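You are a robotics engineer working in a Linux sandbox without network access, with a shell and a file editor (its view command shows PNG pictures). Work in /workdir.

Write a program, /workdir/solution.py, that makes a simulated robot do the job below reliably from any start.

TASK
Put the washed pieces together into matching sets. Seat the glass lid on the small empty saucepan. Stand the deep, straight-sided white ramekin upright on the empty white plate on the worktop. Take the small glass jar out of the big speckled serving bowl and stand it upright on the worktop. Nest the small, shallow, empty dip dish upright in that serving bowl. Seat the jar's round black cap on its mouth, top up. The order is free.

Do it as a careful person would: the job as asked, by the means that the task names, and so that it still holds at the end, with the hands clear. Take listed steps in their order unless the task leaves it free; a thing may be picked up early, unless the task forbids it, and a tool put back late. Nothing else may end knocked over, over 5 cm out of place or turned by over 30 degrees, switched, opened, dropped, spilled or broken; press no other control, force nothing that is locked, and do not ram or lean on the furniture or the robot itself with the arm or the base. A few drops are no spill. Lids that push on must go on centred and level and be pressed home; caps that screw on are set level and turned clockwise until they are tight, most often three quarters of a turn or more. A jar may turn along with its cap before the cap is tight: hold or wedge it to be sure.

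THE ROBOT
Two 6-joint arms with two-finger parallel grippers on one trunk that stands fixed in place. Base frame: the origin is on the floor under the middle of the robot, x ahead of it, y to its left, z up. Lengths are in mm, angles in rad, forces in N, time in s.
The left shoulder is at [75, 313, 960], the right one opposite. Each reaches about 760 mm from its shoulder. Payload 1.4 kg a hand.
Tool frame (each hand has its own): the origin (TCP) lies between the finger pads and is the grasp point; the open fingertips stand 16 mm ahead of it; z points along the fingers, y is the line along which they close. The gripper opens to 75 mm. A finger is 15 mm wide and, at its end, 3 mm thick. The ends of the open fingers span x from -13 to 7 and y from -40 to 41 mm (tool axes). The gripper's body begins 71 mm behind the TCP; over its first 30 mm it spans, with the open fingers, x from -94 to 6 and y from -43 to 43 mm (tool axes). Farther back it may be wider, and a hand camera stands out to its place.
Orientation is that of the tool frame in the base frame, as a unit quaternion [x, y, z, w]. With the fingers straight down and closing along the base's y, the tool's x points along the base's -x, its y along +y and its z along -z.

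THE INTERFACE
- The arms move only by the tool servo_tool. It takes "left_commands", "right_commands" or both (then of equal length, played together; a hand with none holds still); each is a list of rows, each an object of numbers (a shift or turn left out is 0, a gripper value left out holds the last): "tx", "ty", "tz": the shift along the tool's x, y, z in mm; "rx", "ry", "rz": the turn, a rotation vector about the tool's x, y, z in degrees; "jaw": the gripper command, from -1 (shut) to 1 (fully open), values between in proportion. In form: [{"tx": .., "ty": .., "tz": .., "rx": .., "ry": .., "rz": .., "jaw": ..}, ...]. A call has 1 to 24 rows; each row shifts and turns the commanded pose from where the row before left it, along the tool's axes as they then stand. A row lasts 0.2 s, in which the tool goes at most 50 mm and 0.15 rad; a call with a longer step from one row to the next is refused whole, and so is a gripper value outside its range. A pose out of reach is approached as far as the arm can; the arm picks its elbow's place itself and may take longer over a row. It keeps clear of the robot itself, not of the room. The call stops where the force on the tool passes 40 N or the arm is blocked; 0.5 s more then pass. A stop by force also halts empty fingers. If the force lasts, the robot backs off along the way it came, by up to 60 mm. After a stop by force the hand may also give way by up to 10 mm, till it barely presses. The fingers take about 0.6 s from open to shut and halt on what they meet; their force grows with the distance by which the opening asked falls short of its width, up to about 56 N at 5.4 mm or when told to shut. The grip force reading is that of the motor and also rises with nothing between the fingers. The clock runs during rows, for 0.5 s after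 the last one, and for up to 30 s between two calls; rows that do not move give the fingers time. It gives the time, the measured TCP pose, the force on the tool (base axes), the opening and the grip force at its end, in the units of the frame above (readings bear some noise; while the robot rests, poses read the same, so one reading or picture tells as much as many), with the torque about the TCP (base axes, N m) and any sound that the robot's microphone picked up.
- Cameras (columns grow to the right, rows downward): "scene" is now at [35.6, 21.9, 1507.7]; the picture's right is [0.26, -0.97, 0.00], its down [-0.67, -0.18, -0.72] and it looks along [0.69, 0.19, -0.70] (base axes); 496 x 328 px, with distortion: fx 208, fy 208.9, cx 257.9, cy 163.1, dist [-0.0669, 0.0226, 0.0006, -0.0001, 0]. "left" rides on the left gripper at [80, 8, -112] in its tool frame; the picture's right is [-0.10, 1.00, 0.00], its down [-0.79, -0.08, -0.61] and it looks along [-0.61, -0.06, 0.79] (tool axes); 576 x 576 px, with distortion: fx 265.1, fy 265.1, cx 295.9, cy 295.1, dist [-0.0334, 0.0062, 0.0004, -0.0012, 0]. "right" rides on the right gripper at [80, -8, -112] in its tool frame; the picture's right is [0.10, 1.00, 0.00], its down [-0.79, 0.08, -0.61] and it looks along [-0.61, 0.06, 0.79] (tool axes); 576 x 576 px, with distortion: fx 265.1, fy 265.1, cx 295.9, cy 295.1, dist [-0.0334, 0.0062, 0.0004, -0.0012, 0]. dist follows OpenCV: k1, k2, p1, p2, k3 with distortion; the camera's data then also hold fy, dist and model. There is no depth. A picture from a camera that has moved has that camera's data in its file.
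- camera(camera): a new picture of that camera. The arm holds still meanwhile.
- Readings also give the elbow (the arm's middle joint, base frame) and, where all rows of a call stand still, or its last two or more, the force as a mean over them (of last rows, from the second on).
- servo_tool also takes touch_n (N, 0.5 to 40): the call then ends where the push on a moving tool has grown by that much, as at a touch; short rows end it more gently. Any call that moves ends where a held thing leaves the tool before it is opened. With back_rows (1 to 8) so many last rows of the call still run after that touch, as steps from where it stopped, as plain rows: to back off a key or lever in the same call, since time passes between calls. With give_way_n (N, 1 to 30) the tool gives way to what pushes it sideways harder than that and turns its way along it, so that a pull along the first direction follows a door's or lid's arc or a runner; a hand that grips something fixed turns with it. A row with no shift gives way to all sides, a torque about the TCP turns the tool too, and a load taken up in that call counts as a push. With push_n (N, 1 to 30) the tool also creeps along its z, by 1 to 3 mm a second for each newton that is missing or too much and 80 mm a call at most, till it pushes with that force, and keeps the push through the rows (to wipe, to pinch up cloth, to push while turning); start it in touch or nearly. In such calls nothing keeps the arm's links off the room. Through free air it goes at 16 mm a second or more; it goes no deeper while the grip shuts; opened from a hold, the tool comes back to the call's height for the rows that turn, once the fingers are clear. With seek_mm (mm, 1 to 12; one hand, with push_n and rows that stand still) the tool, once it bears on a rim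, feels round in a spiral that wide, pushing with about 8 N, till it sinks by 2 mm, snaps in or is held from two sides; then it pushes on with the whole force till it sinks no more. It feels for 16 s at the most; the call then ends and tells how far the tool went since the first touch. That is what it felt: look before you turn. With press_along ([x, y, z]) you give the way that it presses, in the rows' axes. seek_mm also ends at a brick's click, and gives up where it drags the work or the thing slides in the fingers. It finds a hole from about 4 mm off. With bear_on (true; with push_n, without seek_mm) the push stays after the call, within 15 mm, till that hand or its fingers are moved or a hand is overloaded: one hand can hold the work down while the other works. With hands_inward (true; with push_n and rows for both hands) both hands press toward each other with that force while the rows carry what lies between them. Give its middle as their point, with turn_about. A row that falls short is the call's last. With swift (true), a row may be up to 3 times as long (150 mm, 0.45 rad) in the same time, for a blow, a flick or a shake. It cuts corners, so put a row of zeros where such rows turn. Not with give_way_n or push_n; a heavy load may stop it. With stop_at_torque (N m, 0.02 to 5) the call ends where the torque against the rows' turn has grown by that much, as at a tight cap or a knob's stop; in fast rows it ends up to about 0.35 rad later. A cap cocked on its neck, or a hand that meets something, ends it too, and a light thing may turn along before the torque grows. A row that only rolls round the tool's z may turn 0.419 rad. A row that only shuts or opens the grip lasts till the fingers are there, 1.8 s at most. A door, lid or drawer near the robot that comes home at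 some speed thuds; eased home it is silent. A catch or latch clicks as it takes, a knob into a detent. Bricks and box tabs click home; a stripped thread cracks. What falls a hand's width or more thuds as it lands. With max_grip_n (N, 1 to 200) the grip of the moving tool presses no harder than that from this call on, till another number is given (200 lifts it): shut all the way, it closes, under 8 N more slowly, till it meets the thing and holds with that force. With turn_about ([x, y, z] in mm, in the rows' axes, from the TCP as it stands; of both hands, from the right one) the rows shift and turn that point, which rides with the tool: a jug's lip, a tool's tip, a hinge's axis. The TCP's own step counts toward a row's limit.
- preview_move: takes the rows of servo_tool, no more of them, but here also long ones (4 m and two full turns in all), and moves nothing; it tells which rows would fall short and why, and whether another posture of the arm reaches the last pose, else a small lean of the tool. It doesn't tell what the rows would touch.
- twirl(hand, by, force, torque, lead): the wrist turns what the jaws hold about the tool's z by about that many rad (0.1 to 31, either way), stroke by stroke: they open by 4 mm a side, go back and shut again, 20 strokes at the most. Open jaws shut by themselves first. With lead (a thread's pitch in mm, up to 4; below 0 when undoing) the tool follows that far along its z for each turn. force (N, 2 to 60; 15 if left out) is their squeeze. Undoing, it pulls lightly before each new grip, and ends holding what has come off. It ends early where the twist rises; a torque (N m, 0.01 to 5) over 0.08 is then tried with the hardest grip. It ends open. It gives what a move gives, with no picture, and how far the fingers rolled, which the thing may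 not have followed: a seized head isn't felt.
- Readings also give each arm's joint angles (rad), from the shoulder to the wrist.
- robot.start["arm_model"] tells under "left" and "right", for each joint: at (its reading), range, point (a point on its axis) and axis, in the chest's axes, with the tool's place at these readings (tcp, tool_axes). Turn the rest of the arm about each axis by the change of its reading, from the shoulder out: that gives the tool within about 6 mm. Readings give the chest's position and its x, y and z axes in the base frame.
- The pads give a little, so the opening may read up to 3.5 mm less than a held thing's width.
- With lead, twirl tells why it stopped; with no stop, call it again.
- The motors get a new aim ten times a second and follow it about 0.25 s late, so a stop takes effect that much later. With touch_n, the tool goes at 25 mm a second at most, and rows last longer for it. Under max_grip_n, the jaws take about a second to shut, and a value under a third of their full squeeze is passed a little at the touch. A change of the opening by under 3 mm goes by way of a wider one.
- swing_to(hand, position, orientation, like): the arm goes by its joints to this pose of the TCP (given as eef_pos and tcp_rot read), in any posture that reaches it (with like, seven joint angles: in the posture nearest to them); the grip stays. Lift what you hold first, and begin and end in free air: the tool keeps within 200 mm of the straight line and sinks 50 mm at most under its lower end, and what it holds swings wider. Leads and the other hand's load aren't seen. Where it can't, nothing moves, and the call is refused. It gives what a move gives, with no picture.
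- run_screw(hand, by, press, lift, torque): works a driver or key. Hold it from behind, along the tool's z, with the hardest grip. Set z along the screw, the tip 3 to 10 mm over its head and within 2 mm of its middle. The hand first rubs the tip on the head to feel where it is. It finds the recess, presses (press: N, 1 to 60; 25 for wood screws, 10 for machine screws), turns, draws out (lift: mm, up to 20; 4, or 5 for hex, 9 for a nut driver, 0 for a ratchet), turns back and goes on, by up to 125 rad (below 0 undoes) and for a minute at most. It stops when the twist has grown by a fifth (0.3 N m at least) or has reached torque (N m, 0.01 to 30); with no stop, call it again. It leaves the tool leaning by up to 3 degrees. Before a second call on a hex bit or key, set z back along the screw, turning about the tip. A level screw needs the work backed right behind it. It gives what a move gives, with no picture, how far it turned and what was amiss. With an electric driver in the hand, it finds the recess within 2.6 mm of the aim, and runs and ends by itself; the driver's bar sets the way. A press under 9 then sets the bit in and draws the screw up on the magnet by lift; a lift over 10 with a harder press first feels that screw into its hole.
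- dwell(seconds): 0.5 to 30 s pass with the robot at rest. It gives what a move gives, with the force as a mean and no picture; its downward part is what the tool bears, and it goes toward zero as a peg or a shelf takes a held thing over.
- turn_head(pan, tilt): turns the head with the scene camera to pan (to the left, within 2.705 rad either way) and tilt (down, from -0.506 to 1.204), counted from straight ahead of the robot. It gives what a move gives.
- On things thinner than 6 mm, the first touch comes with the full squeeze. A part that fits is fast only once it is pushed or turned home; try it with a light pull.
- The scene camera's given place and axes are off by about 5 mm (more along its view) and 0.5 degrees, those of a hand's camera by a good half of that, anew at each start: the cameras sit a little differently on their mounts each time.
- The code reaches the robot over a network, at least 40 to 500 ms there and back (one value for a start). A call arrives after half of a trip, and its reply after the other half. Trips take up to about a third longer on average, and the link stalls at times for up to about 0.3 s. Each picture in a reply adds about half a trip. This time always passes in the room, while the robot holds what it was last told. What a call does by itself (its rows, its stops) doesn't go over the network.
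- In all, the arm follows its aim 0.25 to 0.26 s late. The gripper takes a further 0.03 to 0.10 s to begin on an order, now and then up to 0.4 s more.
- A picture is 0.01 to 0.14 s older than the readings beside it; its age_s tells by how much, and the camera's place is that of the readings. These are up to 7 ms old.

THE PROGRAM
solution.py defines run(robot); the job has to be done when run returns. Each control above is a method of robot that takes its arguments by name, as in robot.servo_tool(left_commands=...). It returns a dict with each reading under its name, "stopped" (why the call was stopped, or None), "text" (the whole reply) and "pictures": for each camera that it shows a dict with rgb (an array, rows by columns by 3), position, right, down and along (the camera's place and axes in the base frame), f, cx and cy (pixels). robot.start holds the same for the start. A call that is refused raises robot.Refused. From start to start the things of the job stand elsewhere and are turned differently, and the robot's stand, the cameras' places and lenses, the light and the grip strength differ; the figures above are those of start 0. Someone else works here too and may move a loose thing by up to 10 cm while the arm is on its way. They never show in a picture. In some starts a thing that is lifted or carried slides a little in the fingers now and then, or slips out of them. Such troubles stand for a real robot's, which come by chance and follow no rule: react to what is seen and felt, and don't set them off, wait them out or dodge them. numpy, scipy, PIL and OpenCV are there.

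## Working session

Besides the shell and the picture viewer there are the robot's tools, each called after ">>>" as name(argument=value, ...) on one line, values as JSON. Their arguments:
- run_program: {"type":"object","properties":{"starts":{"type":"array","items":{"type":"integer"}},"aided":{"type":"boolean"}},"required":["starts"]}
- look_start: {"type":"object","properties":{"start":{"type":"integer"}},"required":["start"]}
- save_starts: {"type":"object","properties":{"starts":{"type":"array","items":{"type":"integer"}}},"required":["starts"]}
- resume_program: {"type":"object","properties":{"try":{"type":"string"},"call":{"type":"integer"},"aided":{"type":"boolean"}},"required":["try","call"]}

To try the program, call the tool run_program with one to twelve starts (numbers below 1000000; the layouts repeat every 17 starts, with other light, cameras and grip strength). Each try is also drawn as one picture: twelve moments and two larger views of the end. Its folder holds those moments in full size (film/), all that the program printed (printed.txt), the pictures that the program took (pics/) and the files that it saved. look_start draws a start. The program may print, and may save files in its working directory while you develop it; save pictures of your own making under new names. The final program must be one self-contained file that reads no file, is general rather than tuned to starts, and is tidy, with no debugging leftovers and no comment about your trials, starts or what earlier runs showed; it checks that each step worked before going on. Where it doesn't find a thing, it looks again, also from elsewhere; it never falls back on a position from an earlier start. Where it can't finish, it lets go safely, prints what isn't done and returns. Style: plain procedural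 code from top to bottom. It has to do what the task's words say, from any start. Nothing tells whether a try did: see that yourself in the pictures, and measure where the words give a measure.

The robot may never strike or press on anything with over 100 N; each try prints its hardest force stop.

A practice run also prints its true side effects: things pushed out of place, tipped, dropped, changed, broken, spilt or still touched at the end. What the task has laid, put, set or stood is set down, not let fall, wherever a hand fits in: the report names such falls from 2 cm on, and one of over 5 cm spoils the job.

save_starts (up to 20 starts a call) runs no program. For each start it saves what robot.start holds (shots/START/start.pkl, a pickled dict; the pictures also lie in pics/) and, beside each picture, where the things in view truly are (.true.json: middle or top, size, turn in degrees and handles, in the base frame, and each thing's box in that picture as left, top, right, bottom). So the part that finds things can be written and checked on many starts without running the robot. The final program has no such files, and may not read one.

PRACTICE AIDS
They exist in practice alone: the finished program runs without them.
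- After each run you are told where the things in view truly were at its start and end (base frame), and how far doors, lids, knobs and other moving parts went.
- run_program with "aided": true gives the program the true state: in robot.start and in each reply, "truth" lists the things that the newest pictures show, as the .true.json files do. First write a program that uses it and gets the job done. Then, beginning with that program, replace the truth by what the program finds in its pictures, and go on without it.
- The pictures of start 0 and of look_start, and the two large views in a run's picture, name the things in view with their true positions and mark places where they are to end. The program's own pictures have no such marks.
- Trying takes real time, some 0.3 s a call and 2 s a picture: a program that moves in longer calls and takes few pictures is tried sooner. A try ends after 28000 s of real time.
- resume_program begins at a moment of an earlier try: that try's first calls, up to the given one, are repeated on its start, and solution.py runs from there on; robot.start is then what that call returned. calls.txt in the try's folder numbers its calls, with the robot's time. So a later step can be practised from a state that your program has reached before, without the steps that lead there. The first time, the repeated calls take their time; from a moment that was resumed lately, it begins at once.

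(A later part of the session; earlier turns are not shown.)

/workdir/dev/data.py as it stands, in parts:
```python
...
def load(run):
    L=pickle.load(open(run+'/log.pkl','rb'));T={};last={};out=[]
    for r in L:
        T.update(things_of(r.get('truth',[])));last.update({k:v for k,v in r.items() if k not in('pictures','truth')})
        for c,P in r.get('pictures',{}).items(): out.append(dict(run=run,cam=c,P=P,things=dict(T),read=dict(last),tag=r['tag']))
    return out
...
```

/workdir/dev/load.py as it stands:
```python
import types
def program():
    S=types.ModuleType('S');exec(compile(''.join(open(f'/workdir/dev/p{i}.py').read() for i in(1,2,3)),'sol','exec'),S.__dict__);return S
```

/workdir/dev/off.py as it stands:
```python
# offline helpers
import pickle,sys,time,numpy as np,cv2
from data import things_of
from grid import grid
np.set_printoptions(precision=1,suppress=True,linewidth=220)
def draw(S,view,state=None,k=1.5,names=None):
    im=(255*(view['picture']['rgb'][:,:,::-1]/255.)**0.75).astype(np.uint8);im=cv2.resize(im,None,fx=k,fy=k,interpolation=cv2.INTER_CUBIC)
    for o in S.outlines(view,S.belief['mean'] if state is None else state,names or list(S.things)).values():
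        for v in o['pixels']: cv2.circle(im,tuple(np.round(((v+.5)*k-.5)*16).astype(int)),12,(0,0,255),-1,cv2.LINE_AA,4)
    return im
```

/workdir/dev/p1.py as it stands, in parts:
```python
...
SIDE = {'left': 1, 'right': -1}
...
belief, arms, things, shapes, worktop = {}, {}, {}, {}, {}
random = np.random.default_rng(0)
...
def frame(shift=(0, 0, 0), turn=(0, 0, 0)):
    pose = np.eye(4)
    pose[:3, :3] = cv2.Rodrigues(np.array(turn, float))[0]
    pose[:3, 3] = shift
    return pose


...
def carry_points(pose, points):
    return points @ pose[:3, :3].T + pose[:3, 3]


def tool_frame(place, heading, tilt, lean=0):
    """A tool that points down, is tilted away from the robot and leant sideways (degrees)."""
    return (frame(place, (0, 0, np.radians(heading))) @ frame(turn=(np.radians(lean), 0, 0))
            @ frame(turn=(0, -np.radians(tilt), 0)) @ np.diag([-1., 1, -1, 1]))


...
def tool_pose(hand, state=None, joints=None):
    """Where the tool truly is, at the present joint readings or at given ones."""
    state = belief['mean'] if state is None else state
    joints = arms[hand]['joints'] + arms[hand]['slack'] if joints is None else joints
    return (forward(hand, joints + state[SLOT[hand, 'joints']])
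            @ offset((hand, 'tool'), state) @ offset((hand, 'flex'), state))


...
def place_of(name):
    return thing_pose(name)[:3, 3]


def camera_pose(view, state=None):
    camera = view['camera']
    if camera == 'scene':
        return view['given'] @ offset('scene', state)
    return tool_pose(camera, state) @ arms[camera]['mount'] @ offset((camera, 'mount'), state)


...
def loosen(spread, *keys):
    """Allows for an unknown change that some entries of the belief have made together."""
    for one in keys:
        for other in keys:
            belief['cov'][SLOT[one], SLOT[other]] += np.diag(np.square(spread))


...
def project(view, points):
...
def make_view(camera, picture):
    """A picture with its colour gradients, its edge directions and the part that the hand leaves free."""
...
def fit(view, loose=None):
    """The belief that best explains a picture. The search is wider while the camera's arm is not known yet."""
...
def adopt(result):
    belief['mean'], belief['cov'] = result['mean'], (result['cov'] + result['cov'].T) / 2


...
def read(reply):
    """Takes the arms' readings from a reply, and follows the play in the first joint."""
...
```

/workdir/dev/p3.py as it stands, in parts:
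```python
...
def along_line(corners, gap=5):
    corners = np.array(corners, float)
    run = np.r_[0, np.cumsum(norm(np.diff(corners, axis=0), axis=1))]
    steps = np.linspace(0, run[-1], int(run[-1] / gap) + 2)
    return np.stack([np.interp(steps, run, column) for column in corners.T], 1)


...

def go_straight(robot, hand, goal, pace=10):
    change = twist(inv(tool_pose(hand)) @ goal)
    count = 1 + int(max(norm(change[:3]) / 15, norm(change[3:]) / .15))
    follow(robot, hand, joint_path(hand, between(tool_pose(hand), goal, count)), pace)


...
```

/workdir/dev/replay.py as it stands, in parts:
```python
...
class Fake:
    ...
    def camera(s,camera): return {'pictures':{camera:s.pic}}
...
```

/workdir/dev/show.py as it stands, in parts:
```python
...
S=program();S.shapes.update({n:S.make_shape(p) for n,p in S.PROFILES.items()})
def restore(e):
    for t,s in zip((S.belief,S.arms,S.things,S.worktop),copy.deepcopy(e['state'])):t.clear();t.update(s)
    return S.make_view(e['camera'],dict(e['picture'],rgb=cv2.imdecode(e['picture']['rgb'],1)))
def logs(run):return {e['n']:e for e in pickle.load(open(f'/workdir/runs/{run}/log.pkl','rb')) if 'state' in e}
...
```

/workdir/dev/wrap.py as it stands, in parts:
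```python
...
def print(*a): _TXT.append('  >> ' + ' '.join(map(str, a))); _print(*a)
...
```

```bash
cd /workdir/dev; grep -n "tighten" ../runs/023_start27/dev.txt | sed -e 's#/follow##; s#go_straight#go#; s#/look##' | cut -c1-200 | head -80
```

```text
213:m208 t471 l tighten/inspect/travel [433 -15 1066] short[-0.7 -0.1 -1.8] F[-4 4 -3] o74.9/0 M0.00
214:L210 le tighten/inspect/look d1/0.1 cap* 0.68/47 gain [2] | cap [462.8 -32.9 977.0] t2.0 err[-2.0 -2.9 -2.8] tt0 yaw -73.0 -44.0 z986.0
215:m211 t477 l tighten/straddle/travel [458 -31 1021] short[-0.0 0.5 0.2] F[3 -4 1] o74.9/0 M0.00
216:m212 t479 l tighten/straddle/go [458 -31 1010] short[-0.2 -0.0 1.7] F[-0 0 2] o74.9/0 M-0.04
217:L214 le tighten/straddle/look d2/0.3 jar* 0.67/139 gain [11] MOVED | jar [465.6 -37.7 900.2] t0.3 err[0.8 -7.8 0.2] tt0 yaw -73.0 -44.0 z986.0
218:m215 t484 l tighten/straddle/settle/go [461 -35 1007] short[-0.8 0.7 -1.1] F[-2 3 -0] o74.9/0 M-0.02
219:m216 t488 l tighten/straddle/go [462 -36 927] short[0.0 -0.5 -0.2] F[0 0 0] o74.9/0 M-0.01
220:m217 t489 l tighten/pinch/set_fingers [462 -36 928] short[-0.2 -0.5 0.2] F[-1 0 2] o57.2/60 M-0.04
221:m219 t497 r tighten/inspect/travel [471 -59 1078] short[14.9 2.1 5.4] F[2 1 -0] o74.9/0 M-0.05
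222:L221 ri tighten/inspect/look d4/0.1 cap* 0.59/49 gain [16] MOVED | cap [458.5 -31.4 978.0] t2.7 err[-4.2 0.6 -1.8] tt0 yaw -74.0 -45.0 z986.0
223:m222 t502 r tighten/straddle/travel [450 -45 1025] short[-8.9 -7.4 -2.8] F[10 3 5] o74.9/0 M0.06
224:m223 t504 r tighten/straddle/go [453 -37 1015] short[-5.5 0.9 -1.6] F[6 2 3] o74.9/0 M0.05
225:L225 ri tighten/straddle/look d2/0.2 cap* 0.64/53 gain [-0] | cap [458.2 -30.8 977.9] t1.9 err[-4.6 1.2 -1.8] tt0 yaw -74.0 -45.0 z986.0
226:m226 t508 r tighten/straddle/settle/go [459 -37 1016] short[0.9 0.0 -0.3] F[2 1 0] o74.9/0 M-0.06
227:m227 t510 r tighten/straddle/go [459 -38 993] short[0.4 -0.6 0.3] F[5 3 2] o74.9/0 M0.02
228:L229 ri tighten/straddle/look d1/0.1 cap* 0.65/48 gain [-4] | cap [458.0 -30.7 978.0] t1.4 err[-4.8 1.3 -1.7] tt0 yaw -74.0 -45.0 z986.0
229:m230 t515 r tighten/straddle/settle/go [460 -38 993] short[1.8 -1.0 -0.1] F[1 -1 0] o74.9/0 M0.02
230:m231 t516 r tighten/straddle/settle/go [459 -38 994] short[1.1 -1.0 0.8] F[-1 -2 -1] o74.9/0 M0.04
231:m232 t518 r tighten/go [459 -38 994] short[1.3 -0.9 1.5] F[-1 -2 -2] o74.9/0 M0.12
232:m233 t520 r tighten/pinch/set_fingers [458 -37 993] short[-0.0 0.2 0.5] F[-6 -3 1] o49.7/60 M0.04
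233:m239 t531 r tighten/turn_cap [454 -41 994] short[5.5 -6.0 9.1] F[6 -2 6] o49.7/60 M0.81
234:m240 t533 r tighten/release [454 -41 995] short[5.8 -6.8 9.6] F[1 -0 1] o49.7/60 M0.10
235:m241 t534 r tighten/release/set_fingers [462 -46 996] short[14.9 -13.0 11.1] F[3 -3 1] o74.9/0 M0.38
236:m242 t538 r tighten/go [455 -29 995] short[-3.0 8.0 2.2] F[-3 -1 -0] o74.9/0 M-0.03
237:L244 ri tighten/look d2/0.4 cap* 0.69/58 gain [2] | cap [454.8 -34.9 977.6] t1.0 err[-5.1 2.1 -2.1] tt1 yaw -96.0 -46.0 z986.0
238:m245 t543 r tighten/go [456 -42 990] short[1.5 -0.5 -2.8] F[7 2 2] o74.9/0 M-0.06
239:m246 t544 r tighten/settle/go [457 -42 990] short[2.4 -1.1 -1.9] F[8 2 1] o74.9/0 M0.03
240:m247 t546 r tighten/settle/go [456 -43 990] short[1.8 -1.7 -2.0] F[7 1 -1] o74.9/0 M0.08
241:m248 t547 r tighten/settle/go [455 -43 994] short[0.1 -1.5 2.1] F[3 -1 -2] o74.9/0 M0.08
242:m249 t549 r tighten/pinch/set_fingers [454 -43 995] short[-0.3 -1.7 2.8] F[2 -1 -0] o49.3/60 M0.01
243:m256 t562 r tighten/turn_cap [447 -50 995] short[3.8 -10.3 8.1] F[8 -5 5] o49.3/60 M1.21
244:m257 t564 r tighten/release [447 -49 994] short[5.0 -11.6 7.3] F[1 -0 -0] o49.3/60 M0.27
245:m258 t566 r tighten/release/set_fingers [457 -55 997] short[15.3 -17.7 9.4] F[3 -4 -0] o74.5/0 M0.43
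246:m259 t569 r tighten/go [451 -33 997] short[-3.4 8.1 4.2] F[-4 -2 -2] o74.9/0 M-0.05
247:L261 ri tighten/look d1/0.2 cap* 0.71/67 gain [6] MOVED | cap [452.2 -41.1 977.8] t1.5 err[-5.7 1.8 -1.9] tt3 yaw -123.0 -48.0 z986.0
248:m262 t574 r tighten/go [450 -45 993] short[-1.6 2.2 0.7] F[5 2 2] o74.9/0 M-0.07
249:m263 t576 r tighten/settle/go [451 -47 992] short[-1.4 0.2 -0.5] F[5 2 3] o74.9/0 M-0.04
250:m264 t577 r tighten/pinch/set_fingers [452 -48 992] short[-0.0 -0.8 -0.8] F[2 1 0] o49.7/60 M-0.06
251:m271 t590 r tighten/turn_cap [448 -52 992] short[6.7 -6.6 8.6] F[8 -2 5] o49.7/59 M1.08
252:m272 t592 r tighten/release [448 -51 992] short[7.2 -7.3 8.8] F[-1 -2 -2] o49.7/60 M0.22
253:m273 t594 r tighten/release/set_fingers [457 -57 995] short[17.4 -13.8 11.0] F[1 -4 -2] o74.2/0 M0.40
254:m274 t597 r tighten/rise [450 -55 1044] short[-8.7 4.7 -2.5] F[-6 -2 -4] o74.5/0 M-0.04
255:m275 t602 r tighten/park/travel [232 -560 1080] short[2.0 0.3 0.5] F[2 -3 2] o74.5/0 M0.01
256:m276 t604 l tighten/release [455 -43 928] short[-5.4 -5.9 1.0] F[0 -1 -0] o57.2/60 M-0.01
257:m277 t606 l tighten/release/set_fingers [454 -43 928] short[-5.6 -6.2 1.0] F[0 -1 -1] o74.9/0 M0.02
258:m278 t609 l tighten/rise [453 -43 1017] short[-0.6 0.8 -2.7] F[-0 -1 -2] o74.9/0 M-0.01
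259:m279 t613 l tighten/inspect/travel [426 -23 1069] short[1.1 1.0 2.3] F[-1 -0 -0] o74.9/0 M0.00
260:L281 le tighten/inspect/look d2/0.4 cap* 0.77/48 gain [-1] | cap [451.8 -40.7 977.3] t1.1 err[-3.1 -2.8 -1.5] tt0 yaw -150.0 -47.0 z985.0
```

```bash
cd /workdir/dev; grep -n "Setback\|!!" ../runs/023_start30/dev.txt | cut -c1-250
```

```text
23:  !! call 18 stopped in row 1 (left hand): the held thing left the tool; the commanded pose is now the measured one ['stopped in row 1 (left hand): the held thing left the tool; the commanded pose is now the measured one']
25:  >> Setback: the left arm stopped: stopped in row 1 (left hand): the held thing left the tool; the commanded pose is now the measured one.
```

```bash
cd /workdir/dev; ls ../runs/023_start27/film ../runs/023_start27 | head -40; python - <<'E'
import pickle, numpy as np
np.set_printoptions(precision=3, suppress=True, linewidth=200)
L=pickle.load(open('../runs/023_start27/log.pkl','rb'))
for e in L:
    if 218<=e['n']<=258 and e['call']=='servo_tool':
        r=e['rep']; h='right'
        print(e['n'], f"{r['time']:.1f}", np.array(r[h+'_eef_pos']), np.array(r[h+'_joint angles']), np.array(r[h+'_wrist_force']), np.array(r[h+'_moment']), r[h+'_opening'], 'L',np.array(r['left_eef_pos']), np.array(r['left_wrist_force']), r['left_moment'][2])
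E
```

```text
../runs/023_start27:
calls.txt
dev.txt
film
film.png
log.pkl
pics
printed.txt
solution.py

../runs/023_start27/film:
00_0s.png
01_21s.png
02_70s.png
03_96s.png
04_121s.png
05_175s.png
06_216s.png
07_295s.png
08_368s.png
09_454s.png
10_606s.png
11_622s.png
218 493.2 [ 442.4 -388.  1094.4] [-0.3    0.291  0.     1.052  1.344  1.265 -0.51 ] [-4.3  1.9 -4.2] [ 0.01 -0.04  0.02] 74.9 L [461.9 -35.8 936.3] [0.  1.  1.5] -0.04
219 497.0 [ 473.4  -54.5 1087.2] [ 0.408  0.642  0.     0.606  1.424  0.979 -1.037] [ 1.5  0.9 -0.1] [ 0.16 -0.41 -0.05] 74.9 L [461.8 -35.9 936.3] [-0.4  2.1  1.9] -0.02
222 501.6 [ 452.6  -35.  1034.6] [ 0.464  0.637  0.     0.81   1.346  0.986 -0.99 ] [10.5  2.8  5.1] [0.07 0.1  0.06] 74.9 L [461.8 -36.  936.3] [-2.1  1.3  1.1] -0.03
223 503.8 [ 455.5  -26.5 1025.2] [ 0.478  0.606  0.     0.911  1.237  0.993 -0.972] [6.4 1.9 3.1] [-0.03  0.05  0.05] 74.9 L [461.8 -36.  936.3] [-0.8  0.4  0.6] -0.02
226 508.4 [ 463.6  -29.7 1024.9] [ 0.466  0.595  0.     0.935  1.197  0.993 -0.983] [2.1 1.2 0. ] [ 0.03  0.05 -0.06] 74.9 L [461.8 -36.  936.3] [-0.4  1.1  0.7] 0.01
227 510.5 [ 463.3  -30.4 1001.5] [ 0.464  0.572  0.     1.066  1.096  0.993 -0.977] [4.7 2.7 1.7] [0.01 0.01 0.02] 74.9 L [461.8 -36.1 936.3] [-1.2  1.3  0.8] -0.01
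230 514.9 [ 461.9  -28.1 1002. ] [ 0.471  0.562  0.     1.082  1.08   0.993 -0.983] [ 1.2 -0.8  0.2] [0.04 0.08 0.02] 74.9 L [461.9 -36.1 936.3] [-1.1  1.7  1.4] -0.01
231 516.5 [ 461.4  -27.8 1003.1] [ 0.473  0.562  0.     1.077  1.087  0.997 -0.983] [-1.  -1.6 -0.9] [0.1  0.05 0.04] 74.9 L [461.9 -36.1 936.3] [-0.6  0.7  1.1] -0.05
232 518.1 [ 461.2  -27.4 1003.2] [ 0.473  0.562  0.     1.075  1.087  0.997 -0.981] [-0.8 -1.9 -1.5] [0.08 0.1  0.12] 74.9 L [461.9 -36.1 936.3] [-0.4  1.4 -0.4] -0.09
233 520.2 [ 460.3  -26.7 1002.8] [ 0.475  0.567  0.     1.07   1.094  0.993 -0.981] [-6.1 -3.3  0.9] [ 0.13 -0.07  0.04] 49.7 L [461.9 -36.1 936.3] [-1.2  1.1  0.3] -0.01
234 522.0 [ 460.2  -26.5 1003. ] [ 0.475  0.565  0.     1.072  1.093  0.997 -0.976] [ 3.3 -0.9  2.1] [0.12 0.18 0.09] 49.7 L [461.9 -36.  936.3] [-0.8  1.1  0.7] -0.04
235 523.8 [ 459.7  -26.5 1003.5] [ 0.48   0.527  0.     1.134  1.023  1.019 -0.897] [6.4 0.7 3.6] [-0.04  0.18  0.08] 49.7 L [461.9 -36.  936.3] [-1.1  1.2  1.7] -0.04
236 525.5 [ 459.3  -26.4 1004. ] [ 0.487  0.494  0.     1.189  0.96   1.051 -0.815] [6.8 0.4 5.3] [0.04 0.27 0.13] 49.7 L [461.9 -36.  936.3] [-1.8  0.6  1.7] 0.03
237 527.3 [ 458.6  -26.3 1004.4] [ 0.496  0.459  0.     1.25   0.892  1.089 -0.723] [6.3 0.3 3.5] [-0.02  0.28  0.15] 49.7 L [461.9 -36.  936.3] [-1.2  0.9  1.1] -0.06
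238 529.0 [ 458.   -26.1 1004.5] [ 0.506  0.429  0.     1.3    0.831  1.136 -0.627] [ 1.7 -0.7  2.4] [0.06 0.16 0.1 ] 49.7 L [461.9 -36.  936.3] [-0.8  1.3  1.5] -0.12
239 530.8 [ 456.1  -28.8 1004.9] [ 0.511  0.391  0.     1.358  0.778  1.18  -0.545] [ 6.5 -2.1  5.6] [0.24 0.53 0.81] 49.7 L [459.9 -39.2 936.3] [-0.6  3.   0.7] -0.66
240 532.6 [ 456.6  -30.3 1005.3] [ 0.508  0.389  0.     1.36   0.777  1.176 -0.548] [ 0.8 -0.5  0.8] [0.04 0.13 0.1 ] 49.7 L [459.9 -39.2 936.3] [-0.7  2.3  0.8] -0.26
241 534.5 [ 465.3  -36.3 1007. ] [ 0.49   0.389  0.     1.36   0.759  1.182 -0.557] [ 3.3 -3.   0.6] [0.26 0.41 0.38] 74.9 L [458.7 -39.7 936.3] [-2.1  3.  -0.3] -0.47
242 537.9 [ 458.8  -21.5 1004.2] [ 0.489  0.562  0.     1.073  1.08   1.002 -0.967] [-3.1 -0.7 -0.4] [ 0.03  0.01 -0.03] 74.9 L [458.9 -39.3 936.3] [-1.7  1.8  0.2] -0.08
245 542.6 [458.7 -32.1 998. ] [ 0.464  0.555  0.     1.103  1.084  0.988 -0.984] [7.1 2.2 2.5] [-0.03  0.04 -0.06] 74.9 L [459.  -39.3 936.2] [-1.6  1.6  0.3] -0.02
246 544.1 [457.5 -30.4 999.4] [ 0.469  0.546  0.     1.115  1.073  0.99  -0.995] [7.8 2.4 1.3] [0.09 0.08 0.03] 74.9 L [459.  -39.4 936.3] [-2.3  1.7  0.1] -0.11
247 545.7 [457.3 -30.7 999.8] [ 0.471  0.545  0.     1.115  1.075  0.998 -0.986] [ 6.6  1.1 -0.8] [0.15 0.05 0.08] 74.9 L [458.9 -39.4 936.3] [-2.7  0.9  1.2] -0.09
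248 547.3 [ 455.6  -30.6 1003.6] [ 0.473  0.541  0.     1.105  1.089  0.998 -0.988] [ 2.7 -1.1 -1.9] [0.12 0.03 0.08] 74.9 L [458.9 -39.5 936.3] [-2.2  1.9  0.2] -0.15
249 549.2 [ 455.4  -31.6 1004. ] [ 0.475  0.541  0.     1.101  1.094  1.004 -0.988] [ 2.4 -1.  -0.3] [ 0.04 -0.05  0.01] 49.3 L [458.2 -40.3 936.5] [-1.6  0.5  0.9] -0.04
250 551.0 [ 455.5  -31.2 1002.7] [ 0.473  0.539  0.     1.108  1.089  1.002 -0.986] [4.9 0.5 4.3] [-0.2   0.03  0.  ] 49.3 L [458.2 -40.2 936.3] [-3.1  1.4  0.1] -0.03
251 552.7 [ 455.1  -31.5 1003.5] [ 0.475  0.517  0.     1.145  1.049  1.014 -0.941] [ 4.9 -0.4  1.7] [0.04 0.02 0.12] 49.3 L [458.2 -40.3 936.3] [-2.1  1.4 -0.2] -0.05
252 554.5 [ 454.7  -31.3 1003.9] [ 0.482  0.483  0.     1.201  0.984  1.044 -0.853] [ 4.8 -0.4  2.4] [0.01 0.05 0.17] 49.3 L [458.2 -40.3 936.3] [-4.1  0.5  0.4] -0.09
253 556.3 [ 454.2  -31.3 1004.4] [ 0.49   0.449  0.     1.258  0.916  1.08  -0.763] [ 7.1 -0.8  3.3] [-0.01  0.06  0.08] 49.3 L [458.1 -40.3 936.3] [-1.9  0.5  0.4] -0.08
254 558.0 [ 453.8  -31.  1004.8] [ 0.501  0.414  0.     1.316  0.845  1.129 -0.651] [6.5 1.1 3.7] [-0.12  0.18  0.11] 49.3 L [458.1 -40.3 936.3] [-3.3  0.3  0.3] -0.03
255 559.8 [ 453.   -30.7 1005.2] [ 0.515  0.382  0.     1.367  0.784  1.192 -0.534] [ 6.3 -0.1  1.1] [0.1  0.15 0.14] 49.3 L [458.1 -40.3 936.3] [-2.9  0.1  0.8] -0.05
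256 561.6 [ 449.2  -36.  1005.1] [ 0.52   0.344  0.     1.419  0.747  1.243 -0.445] [ 8.3 -5.   4.7] [0.39 0.69 1.21] 49.3 L [453.6 -45.9 936.3] [-2.9  3.4  1. ] -0.99
257 563.7 [ 450.6  -36.8 1005.1] [ 0.515  0.346  0.     1.419  0.747  1.237 -0.454] [ 1.2 -0.4 -0.5] [0.13 0.38 0.27] 49.3 L [453.8 -45.5 936.3] [-2.1  1.8 -0.4] -0.47
258 565.7 [ 461.   -43.5 1007.8] [ 0.496  0.346  0.     1.419  0.723  1.246 -0.457] [ 2.6 -3.5 -0.5] [0.32 0.46 0.43] 74.5 L [453.8 -45.4 936.8] [-3.4  4.3  0.4] -0.51
```

View /workdir/runs/023_start27/film.png

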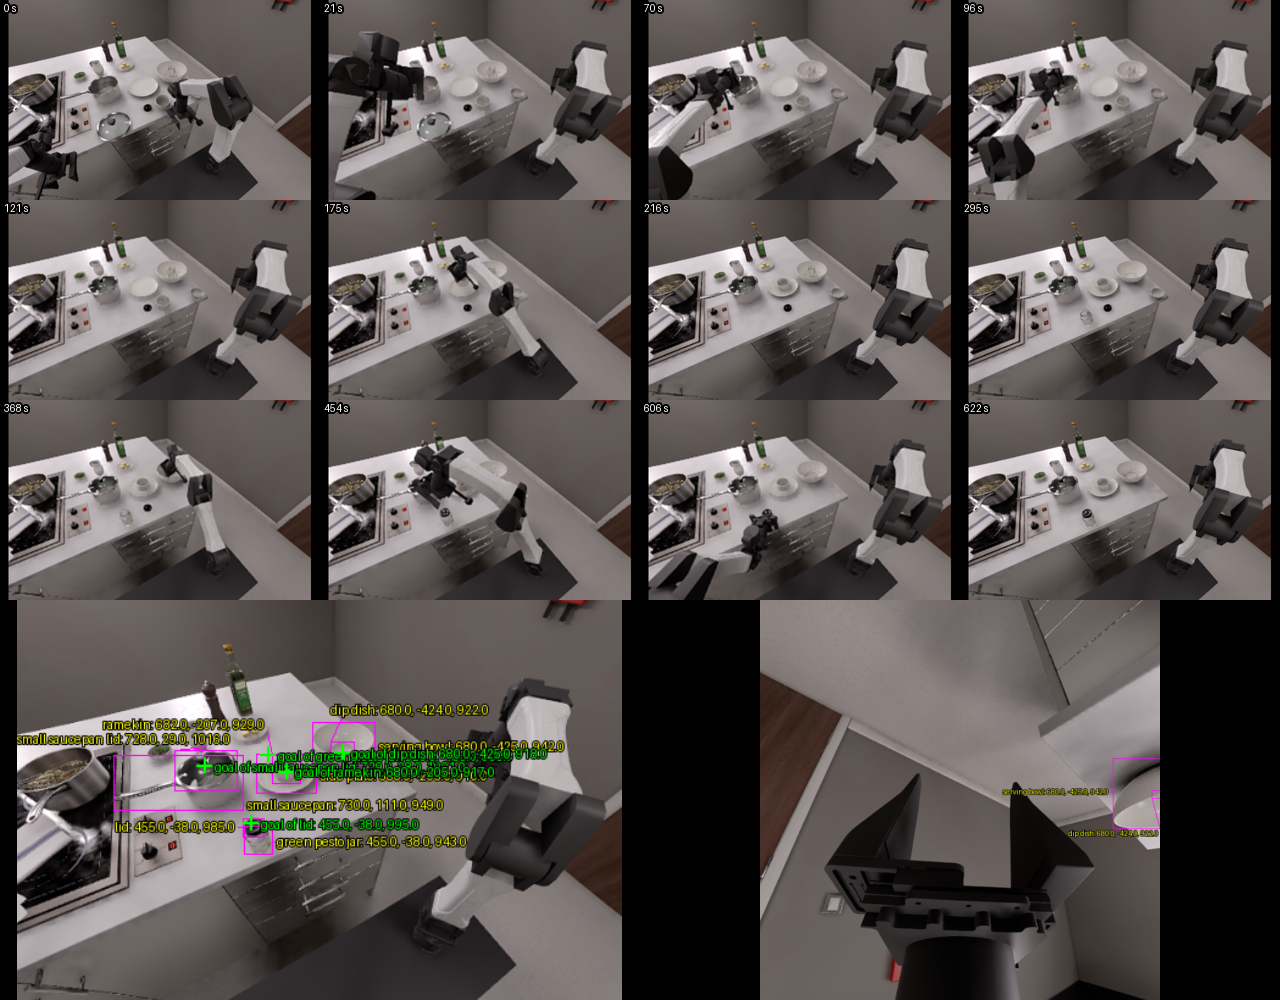

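```bash
cd /workdir/dev; cat show.py | head -40; export OMP_NUM_THREADS=1; python - <<'E'
import pickle, numpy as np, sys
sys.path.insert(0,'/workdir')
from scipy.spatial.transform import Rotation as R
np.set_printoptions(precision=1, suppress=True, linewidth=200)
for run in ('023_start27','023_start24','023_start26','020_start10','023_start28'):
    L=pickle.load(open(f'../runs/{run}/log.pkl','rb'))
    T=open(f'../runs/{run}/dev.txt').read().split('\n')
    ns=[int(l.split()[0][1:]) for l in T if 'turn_cap' in l and l[0]=='m']
    print(run)
    for e in L:
        if e['n'] in ns:
            r=e['rep']; s=''
            for h in ('left','right'):
                M=R.from_quat(r[h+'_tcp_rot']).as_matrix()
                s+=f" {h} {np.array(r[h+'_eef_pos'])} head {np.degrees(np.arctan2(-M[0,1],M[1,1])):.0f} tilt {np.degrees(np.arccos(-M[2,2])):.0f} lean {np.degrees(M[2,1]):.0f} M{r[h+'_moment'][2]}"
            print(e['n'], s)
E
```

```text
from off import *
from load import program
import copy
S=program();S.shapes.update({n:S.make_shape(p) for n,p in S.PROFILES.items()})
def restore(e):
    for t,s in zip((S.belief,S.arms,S.things,S.worktop),copy.deepcopy(e['state'])):t.clear();t.update(s)
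    return S.make_view(e['camera'],dict(e['picture'],rgb=cv2.imdecode(e['picture']['rgb'],1)))
def logs(run):return {e['n']:e for e in pickle.load(open(f'/workdir/runs/{run}/log.pkl','rb')) if 'state' in e}
if __name__=='__main__':
    ims=[];k=1.2;cols=3
    for a in sys.argv[1:]:
        if a.startswith('k='):k=float(a[2:])
        elif a.startswith('c='):cols=int(a[2:])
        elif '_' in a:L=logs(a)
        else:
            e=L[int(a)];v=restore(e);im=draw(S,v,e['result']['mean'],k)[:int(400*k)];cv2.putText(im,a,(5,20),0,.7,(0,255,255),2);ims.append(im)
    grid(ims,'/tmp/a.png',min(cols,len(ims)))
023_start27
239  left [459.9 -39.2 936.3] head -31 tilt 86 lean -8 M-0.66 right [ 456.1  -28.8 1004.9] head 67 tilt 41 lean -2 M0.81
256  left [453.6 -45.9 936.3] head -33 tilt 87 lean -8 M-0.99 right [ 449.2  -36.  1005.1] head 61 tilt 40 lean -1 M1.21
271  left [454.1 -45.4 937. ] head -33 tilt 87 lean -7 M-0.83 right [ 450.7  -38.9 1002.2] head 61 tilt 41 lean -1 M1.08
023_start24
234  left [408.4 -82.3 936.6] head -32 tilt 86 lean -4 M-0.13 right [411.8 -80.1 996.4] head 14 tilt 37 lean 3 M0.12
248  left [401.6 -89.3 936.9] head -35 tilt 86 lean -4 M-1.13 right [404.2 -92.8 994. ] head 50 tilt 37 lean 4 M1.35
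267  left [404.3 -86.6 937.7] head -33 tilt 87 lean -3 M-0.25 right [411.  -88.3 992.8] head 14 tilt 38 lean 3 M0.24
283  left [403.  -88.3 937.9] head -34 tilt 87 lean -4 M-0.49 right [410.8 -88.9 990. ] head 27 tilt 37 lean 3 M0.68
297  left [404.  -86.9 937. ] head -34 tilt 86 lean -2 M-0.6 right [408.7 -87.5 989.4] head 59 tilt 38 lean 1 M0.82
023_start26
271  left [ 358.6 -113.3  928.7] head -31 tilt 85 lean 1 M-0.59 right [ 354.5 -110.1  997.1] head 27 tilt 38 lean 1 M0.66
288  left [ 358.6 -113.3  928.5] head -31 tilt 85 lean 1 M-0.13 right [ 351.2 -110.3  998.8] head 14 tilt 39 lean 1 M0.12
304  left [ 357.6 -114.9  928.6] head -31 tilt 85 lean 2 M-0.49 right [ 350.7 -113.3  999.6] head 26 tilt 39 lean 0 M0.67
320  left [ 356.8 -115.7  928.7] head -31 tilt 85 lean 2 M-0.69 right [ 351.7 -114.1  996.9] head 28 tilt 39 lean 1 M0.93
331  left [ 357.1 -116.   928.6] head -32 tilt 85 lean 2 M-0.69 right [ 353.9 -117.2  997. ] head 77 tilt 38 lean -2 M0.78
020_start10
277  left [461.5 -35.5 937.8] head -29 tilt 87 lean -8 M-0.04 right [ 464.9  -25.7 1000.9] head 15 tilt 34 lean 2 M0.12
295  left [460.7 -36.5 938. ] head -30 tilt 87 lean -9 M-0.09 right [462.9 -27.2 997.9] head 16 tilt 33 lean 2 M0.18
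309  left [459.4 -38.3 937.9] head -31 tilt 87 lean -8 M-0.52 right [464.1 -33.2 991.6] head 82 tilt 33 lean -3 M0.65
023_start28
235  left [ 407.6 -133.2  937.7] head -32 tilt 86 lean -3 M-0.64 right [ 412.4 -135.4  988.6] head 59 tilt 35 lean 0 M0.8
253  left [ 403.8 -135.7  938.4] head -32 tilt 87 lean -2 M-0.65 right [ 404.7 -141.1  989.9] head 16 tilt 36 lean -0 M0.74
271  left [ 404.1 -135.7  938.8] head -32 tilt 87 lean -2 M-0.34 right [ 405.1 -141.6  990.3] head 16 tilt 36 lean -0 M0.52
288  left [ 401.9 -138.1  938.8] head -33 tilt 87 lean -2 M-0.54 right [ 404.1 -144.5  988. ] head 25 tilt 35 lean 0 M0.63
303  left [ 401.  -140.3  938.6] head -34 tilt 86 lean -1 M-1.07 right [ 404.2 -147.7  988. ] head 53 tilt 35 lean -1 M1.3
313  left [ 402.9 -137.7  939.3] head -32 tilt 87 lean -3 M-0.55 right [ 409.  -145.5  990.4] head 90 tilt 36 lean 0 M0.7
322  left [ 403.3 -137.5  939.2] head -32 tilt 87 lean -2 M-0.71 right [ 409.  -144.1  988.7] head 89 tilt 36 lean 0 M0.87
```

```bash
cd /workdir/dev; export OMP_NUM_THREADS=1; cp ../solution.py /tmp/sol_dev.py; cat > ../solution.py <<'E'
import numpy as np, cv2
def run(robot):
    for c in ('right','left','scene'):
        p=robot.camera(camera=c)['pictures'][c]
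        cv2.imwrite(f'x_{c}.png', p['rgb'][...,::-1])
    robot.turn_head(pan=-0.1, tilt=0.9)
    p=robot.camera(camera='scene')['pictures']['scene']
    cv2.imwrite('x_scene2.png', p['rgb'][...,::-1])
E
sed -n 236,246p ../runs/023_start27/calls.txt | cut -c1-150; python - <<'E'
from show import *
L=logs('023_start27')
e=L[244]; restore(e)
for h in ('left','right'):
    t=S.tool_pose(h); print(h, t[:3,3].round(1), np.degrees([np.arctan2(-t[0,1],t[1,1]), np.arccos(-t[2,2]), t[2,1]]).round(1))
print(S.place_of('cap'), S.place_of('jar'))
E
```

```text
236 525.5 s servo_tool
237 527.3 s servo_tool
238 529.0 s servo_tool
239 530.8 s servo_tool
240 532.6 s servo_tool
241 534.5 s servo_tool
242 537.9 s servo_tool
243 539.4 s dwell
244 539.7 s camera
245 542.6 s servo_tool
246 544.1 s servo_tool
left [458.3 -39.1 927.2] [-31.1  85.3  -0. ]
right [454.8 -28.9 994.8] [90.  37.1 -0.5]
[458.  -30.7 978. ] [458.2 -34.  900.1]
```

>>> resume_program(try="023_start27", call=258, aided=true)

```text
start 27: the program ran to its end; ended at 569 s after 5 calls; force stops 0; side effects: pesto jar is still touched; pesto jar/cap is still touched; picture: runs/024_start27/film.png
truly, at the start (base frame, mm): small saucepan lid middle [471.0, 47.0, 929.0], turned 2.0 degrees; small saucepan middle [730.0, 111.0, 949.0], turned 90.0 degrees; ramekin middle [479.0, -251.0, 923.0], turned -98.0 degrees; side plate middle [680.0, -205.0, 910.0], turned -90.0 degrees; green pesto jar middle [680.0, -425.0, 950.0], turned -90.0 degrees; right worktop top [820.0, -185.0, 900.0], turned -90.0 degrees; dip dish middle [446.0, -481.0, 915.0], turned 179.0 degrees; serving bowl middle [680.0, -425.0, 942.0], turned -90.0 degrees; lid middle [500.0, -160.0, 906.0], turned -90.0 degrees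; inset hob front knob middle [565.0, 238.0, 920.0], turned to 0.0 degrees (shut 0.0, open 240.0); top utensil chest drawer middle [642.0, -200.0, 779.0], slid to 0.0 (shut 0.0, open 475.0); inset hob rear knob middle [670.0, 238.0, 920.0], turned to 0.0 degrees (shut 0.0, open 240.0); right pan cupboard door middle [444.0, 338.0, 510.0], turned to 0.0 degrees (shut 0.0, open 108.0); second utensil chest drawer middle [642.0, -200.0, 635.0], slid to 0.0 (shut 0.0, open 475.0)
truly, at the end (base frame, mm): small saucepan lid middle [728.0, 29.0, 1016.0], turned -4.0 degrees; small saucepan middle [730.0, 111.0, 949.0], turned 90.0 degrees; ramekin middle [682.0, -207.0, 929.0], turned -89.0 degrees; side plate middle [680.0, -205.0, 910.0], turned -90.0 degrees; green pesto jar middle [455.0, -44.0, 944.0], turned -49.0 degrees; serving bowl middle [680.0, -425.0, 942.0], turned -90.0 degrees; lid middle [456.0, -45.0, 986.0], turned -125.0 degrees; top utensil chest drawer middle [642.0, -200.0, 779.0], slid to 0.0 (shut 0.0, open 475.0); inset hob front knob middle [565.0, 238.0, 920.0], turned to 0.0 degrees (shut 0.0, open 240.0); inset hob rear knob middle [670.0, 238.0, 920.0], turned to 0.0 degrees (shut 0.0, open 240.0); second utensil chest drawer middle [642.0, -200.0, 635.0], slid to 0.0 (shut 0.0, open 475.0)
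truly, parts that move: inset hob front knob turns from 0 (shut) to 240 (open) degrees: 0 at the start, 0 to 0 on the way, 0 at the end; top utensil chest drawer slides from 0 (shut) to 475 (open) mm: 0 at the start, 0 to 0 on the way, 0 at the end; inset hob rear knob turns from 0 (shut) to 240 (open) degrees: 0 at the start, 0 to 0 on the way, 0 at the end; right pan cupboard door turns from 0 (shut) to 108 (open) degrees: 0 at the start, 0 to 0 on the way, 0 at the end; second utensil chest drawer slides from 0 (shut) to 475 (open) mm: 0 at the start, 0 to 0 on the way, 0 at the end
```

```bash
cd /workdir/runs/024_start27; ls . film; python - <<'E'
import cv2, numpy as np, glob
r=cv2.imread('x_right.png'); l=cv2.imread('x_left.png'); s=cv2.imread('x_scene2.png')
s=cv2.resize(s[110:230,190:330],None,fx=4.8,fy=4.8,interpolation=cv2.INTER_CUBIC)
g=lambda im:(255*(im/255.)**.6).astype(np.uint8)
cv2.imwrite('/tmp/a.png', np.hstack([g(r),g(l),g(s)]))
E
```

```text
.:
calls.txt
film
film.png
pics
printed.txt
solution.py
x_left.png
x_right.png
x_scene.png
x_scene2.png

film:
00_0s.png
01_28s.png
02_65s.png
03_96s.png
04_121s.png
05_163s.png
06_206s.png
07_261s.png
08_328s.png
09_432s.png
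10_538s.png
11_569s.png
```

View /tmp/a.png

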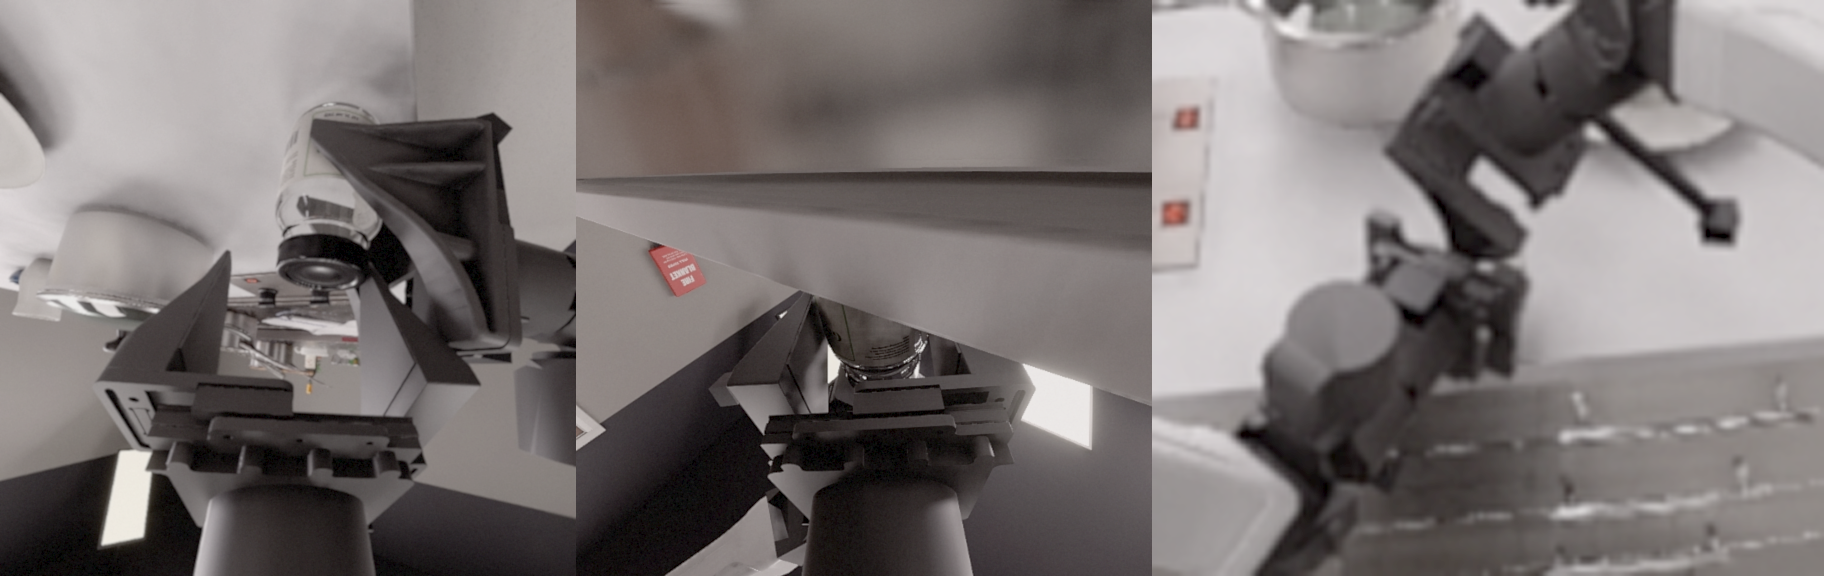

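```bash
cd /workdir/dev; export OMP_NUM_THREADS=1; cp /tmp/sol_dev.py ../solution.py; ls ../runs/024_start27/pics; python - <<'E'
from show import *
import json,glob
L=logs('023_start27')
A={e['n']:e for e in pickle.load(open('/workdir/runs/023_start27/log.pkl','rb'))}
v=restore(L[244]); S.adopt(L[244]['result'])
for n in range(245,259): S.read(A[n]['rep'])
im=cv2.imread('../runs/024_start27/x_right.png')
v=S.make_view('right',dict(L[244]['picture'],rgb=im[...,::-1].copy()))
for k in ('cap','jar'): S.loosen(S.SHIFT,k)
r=S.fit(v,'cap'); S.adopt(r); print(r['support'])
for h in ('left','right'):
    t=S.tool_pose(h); print(h, t[:3,3].round(1), np.degrees([np.arctan2(-t[0,1],t[1,1]), np.arccos(-t[2,2]), t[2,1]]).round(1))
print(S.place_of('cap'), S.place_of('jar'))
k=2.4
big=cv2.resize((255*(im/255.)**.5).astype(np.uint8),None,fx=k,fy=k,interpolation=cv2.INTER_CUBIC)
back=np.linalg.inv(S.camera_pose(v))
def dr(h,pts,c):
    p=S.project(v,S.carry_points(back@S.tool_pose(h),S.along_line(pts,2)))
    for x,y in p:
        if x>0: cv2.circle(big,(int((x+.5)*k),int((y+.5)*k)),1,c,-1)
o=S.arms['left']['opening']/2
dr('left',[(x,-o,z) for x,_,z in S.PAD],(0,255,255))
dr('left',[(8,-o-23,-53),(-85,-o-23,-53),(-85,-o-23,-68),(8,-o-23,-68),(8,-o-23,-53)],(0,255,0))
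o=S.arms['right']['opening']/2
dr('right',[(x,o,z) for x,_,z in S.PAD],(255,0,255))
dr('right',[(8,o+23,-53),(-85,o+23,-53),(-85,o+23,-68),(8,o+23,-68),(8,o+23,-53)],(255,255,0))
cv2.imwrite('/tmp/a.png',big[150:1150,500:])
E
```

```text
302_right.json
302_right.png
303_left.json
303_left.png
305_scene.json
305_scene.png
307_scene.json
307_scene.png
{'plate': (np.float64(0.6579862037095996), np.float64(23.69851858249537)), 'pan': (np.float64(0.6664456062245456), np.float64(43.79315911689839)), 'cap': (np.float64(0.7191508817480321), np.float64(50.50461463819998)), 'lid': (np.float64(0.41941569207015383), np.float64(76.02053892712692)), 'jar': (np.float64(0.39508957665322564), np.float64(116.2014310823204))}
left [453.  -45.4 927.9] [-33.6  85.6   0.2]
right [458.1 -55.1 996.8] [60.2 37.1 -1.3]
[450.9 -42.5 977.8] [451.3 -36.2 900.1]
```

View /tmp/a.png

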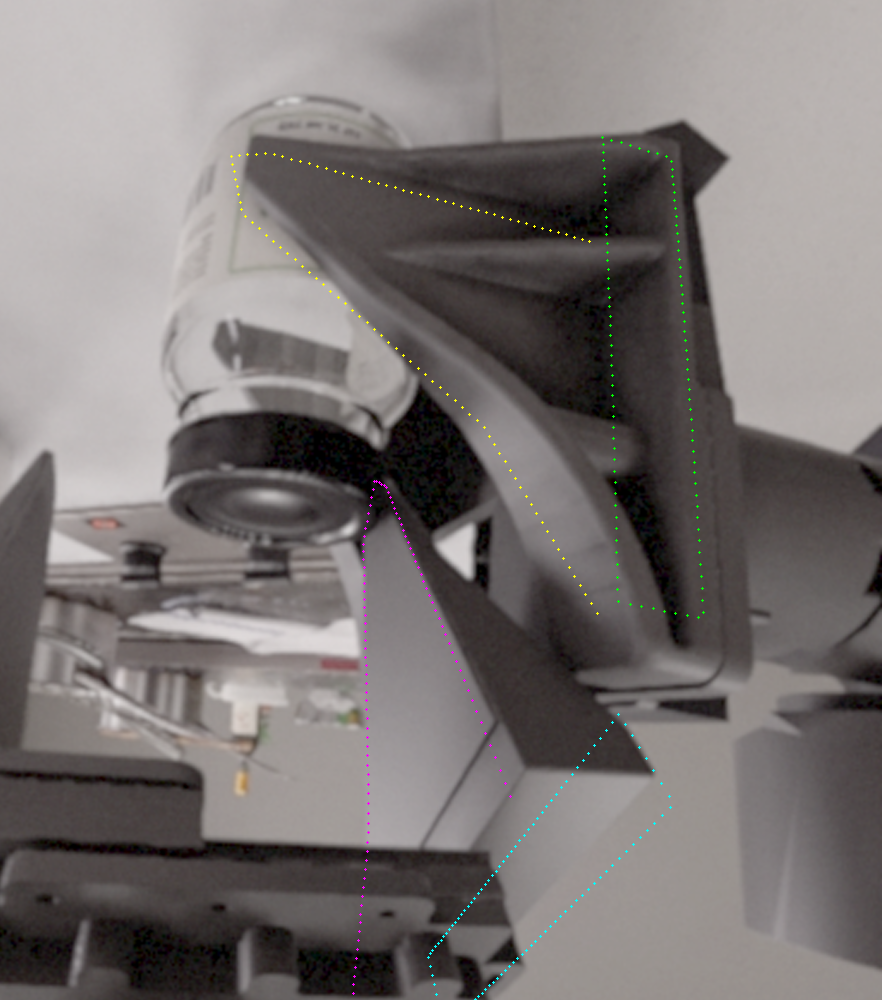

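```bash
cd /workdir/dev; export OMP_NUM_THREADS=1; cat > t15.py <<'E'
from load import program
import numpy as np
from scipy.spatial import ConvexHull, cKDTree
S=program()
rng=np.random.default_rng(0)
def surf(P,n=2500):
    P=np.array(P,float); H=ConvexHull(P); T=P[H.simplices]
    a=np.linalg.norm(np.cross(T[:,1]-T[:,0],T[:,2]-T[:,0]),axis=1)
    i=rng.choice(len(T),n,p=a/a.sum()); w=rng.dirichlet([.5,.5,.5],n)
    return np.vstack([(T[i]*w[...,None]).sum(1),P])
F=surf([(5,0,16.5),(5,3,16.5),(-9.5,0,12),(-9.5,3,12),(8.5,0,8),(8.5,2,8),(8,0,-70),(8,23,-53),(8,23,-70),(-97,0,-60),(-97,23,-60),(-97,0,-70),(-97,23,-70)])
B=surf([(x,y,z) for x in (-94,6) for y in (-43,43) for z in (-71,-101)])
M=surf([(-44+36*np.cos(a),36*np.sin(a),z) for a in np.arange(12)*np.pi/6 for z in (-101,-240)])
def hand(h,o):
    cam=np.array((87,8.7*S.SIDE[h],-121))
    C=surf([cam+np.array([x,y,z])*15 for x in(-1,1) for y in(-1,1) for z in (-1,1)],500)
    R=surf([c+np.array([0,y,z])*6 for c in (cam,np.array((-15,0,-122))) for y in(-1,1) for z in (-1,1)],500)
    parts={'f+':F+(0,o/2,0),'f-':(F+(0,o/2,0))*(1,-1,1),'body':B,'motor':M,'cam':np.vstack([C,R])}
    return parts
def gap(hp,H,tp,T):
    out=[]
    for a,A in hp.items():
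        tr=cKDTree(S.carry_points(H,A))
        for b,Bp in tp.items():
            out.append((tr.query(S.carry_points(T,Bp[::2]),distance_upper_bound=60)[0].min(),a,b))
    return min(out)
def sweep(z,tilt,back,ttilt,seps,sink=0,o=50):
    H=S.tool_frame((0,0,z),0,tilt)@S.frame((0,0,-back)); s=''
    for sep in seps:
        T=S.tool_frame((0,0,89.5-sink),sep,ttilt)@S.frame((2,0,-8))
        g=gap(hand('left',58),H,hand('right',o),T); s+=f' {sep}:{g[0]:.0f}({g[1]},{g[2]})'
    return s
if __name__=='__main__':
    seps=(120,105,95,85,70,55,45)
    for a in ((27,85,4,37),(27,85,4,32),(18,85,4,37),(18,90,4,37),(18,90,6,37),(18,90,6,32),(16,90,6,32),(18,93,6,34)):
        print(a,sweep(*a,seps)); print('    open, sunk',sweep(*a,seps,4,75))
E
python t15.py
```

```text
(27, 85, 4, 37)  120:7(f-,f+) 105:6(f-,f+) 95:4(f-,f+) 85:2(f-,f+) 70:3(f-,f+) 55:5(body,f+) 45:4(body,f+)
    open, sunk  120:0(f-,f+) 105:0(f-,f+) 95:0(f-,f+) 85:0(f-,f+) 70:1(body,f+) 55:1(body,f+) 45:1(f+,f+)
(27, 85, 4, 32)  120:7(f-,f+) 105:6(f-,f+) 95:6(f-,f+) 85:5(f-,f+) 70:8(f-,f+) 55:8(body,f+) 45:8(body,f+)
    open, sunk  120:1(f-,f+) 105:1(f-,f+) 95:1(f-,f+) 85:1(f-,f+) 70:1(body,f+) 55:1(body,f+) 45:1(f+,f+)
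(18, 85, 4, 37)  120:11(f-,f+) 105:9(f-,f+) 95:9(f-,f+) 85:7(f-,f+) 70:8(f-,f+) 55:10(body,f+) 45:10(body,f+)
    open, sunk  120:1(f-,f+) 105:1(f-,f+) 95:0(f-,f+) 85:2(f-,f+) 70:2(body,f+) 55:1(body,f+) 45:0(f+,f+)
(18, 90, 4, 37)  120:16(f-,f+) 105:16(f-,f+) 95:16(f-,f+) 85:16(f-,f+) 70:15(f-,f+) 55:16(f+,f+) 45:15(f+,f+)
    open, sunk  120:4(f-,f+) 105:4(f-,f+) 95:5(f-,f+) 85:5(f-,f+) 70:10(f+,f+) 55:6(f+,f+) 45:2(f+,f+)
(18, 90, 6, 37)  120:17(f-,f+) 105:18(f-,f+) 95:17(f-,f+) 85:17(f-,f+) 70:16(f-,f+) 55:17(f+,f+) 45:16(f+,f+)
    open, sunk  120:5(f-,f+) 105:5(f-,f+) 95:6(f-,f+) 85:6(f-,f+) 70:11(f+,f+) 55:6(f+,f+) 45:3(f+,f+)
(18, 90, 6, 32)  120:17(f-,f+) 105:18(f-,f+) 95:18(f-,f+) 85:19(f-,f+) 70:21(f-,f+) 55:17(f+,f+) 45:16(f+,f+)
    open, sunk  120:6(f-,f+) 105:6(f-,f+) 95:8(f-,f+) 85:8(f-,f+) 70:10(f+,f+) 55:7(f+,f+) 45:3(f+,f+)
(16, 90, 6, 32)  120:17(f-,f+) 105:19(f-,f+) 95:19(f-,f+) 85:20(f-,f+) 70:22(f-,f+) 55:18(f+,f+) 45:17(f+,f+)
    open, sunk  120:6(f-,f+) 105:7(f-,f+) 95:9(f-,f+) 85:10(f-,f+) 70:11(f+,f+) 55:8(f+,f+) 45:4(f+,f+)
(18, 93, 6, 34)  120:19(f-,f+) 105:21(f-,f+) 95:22(f-,f+) 85:22(f-,f+) 70:23(f+,f+) 55:19(f+,f+) 45:18(f+,f+)
    open, sunk  120:8(f-,f+) 105:9(f-,f+) 95:11(f-,f+) 85:13(f-,f+) 70:13(f+,f+) 55:7(f+,f+) 45:6(f+,f+)
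```

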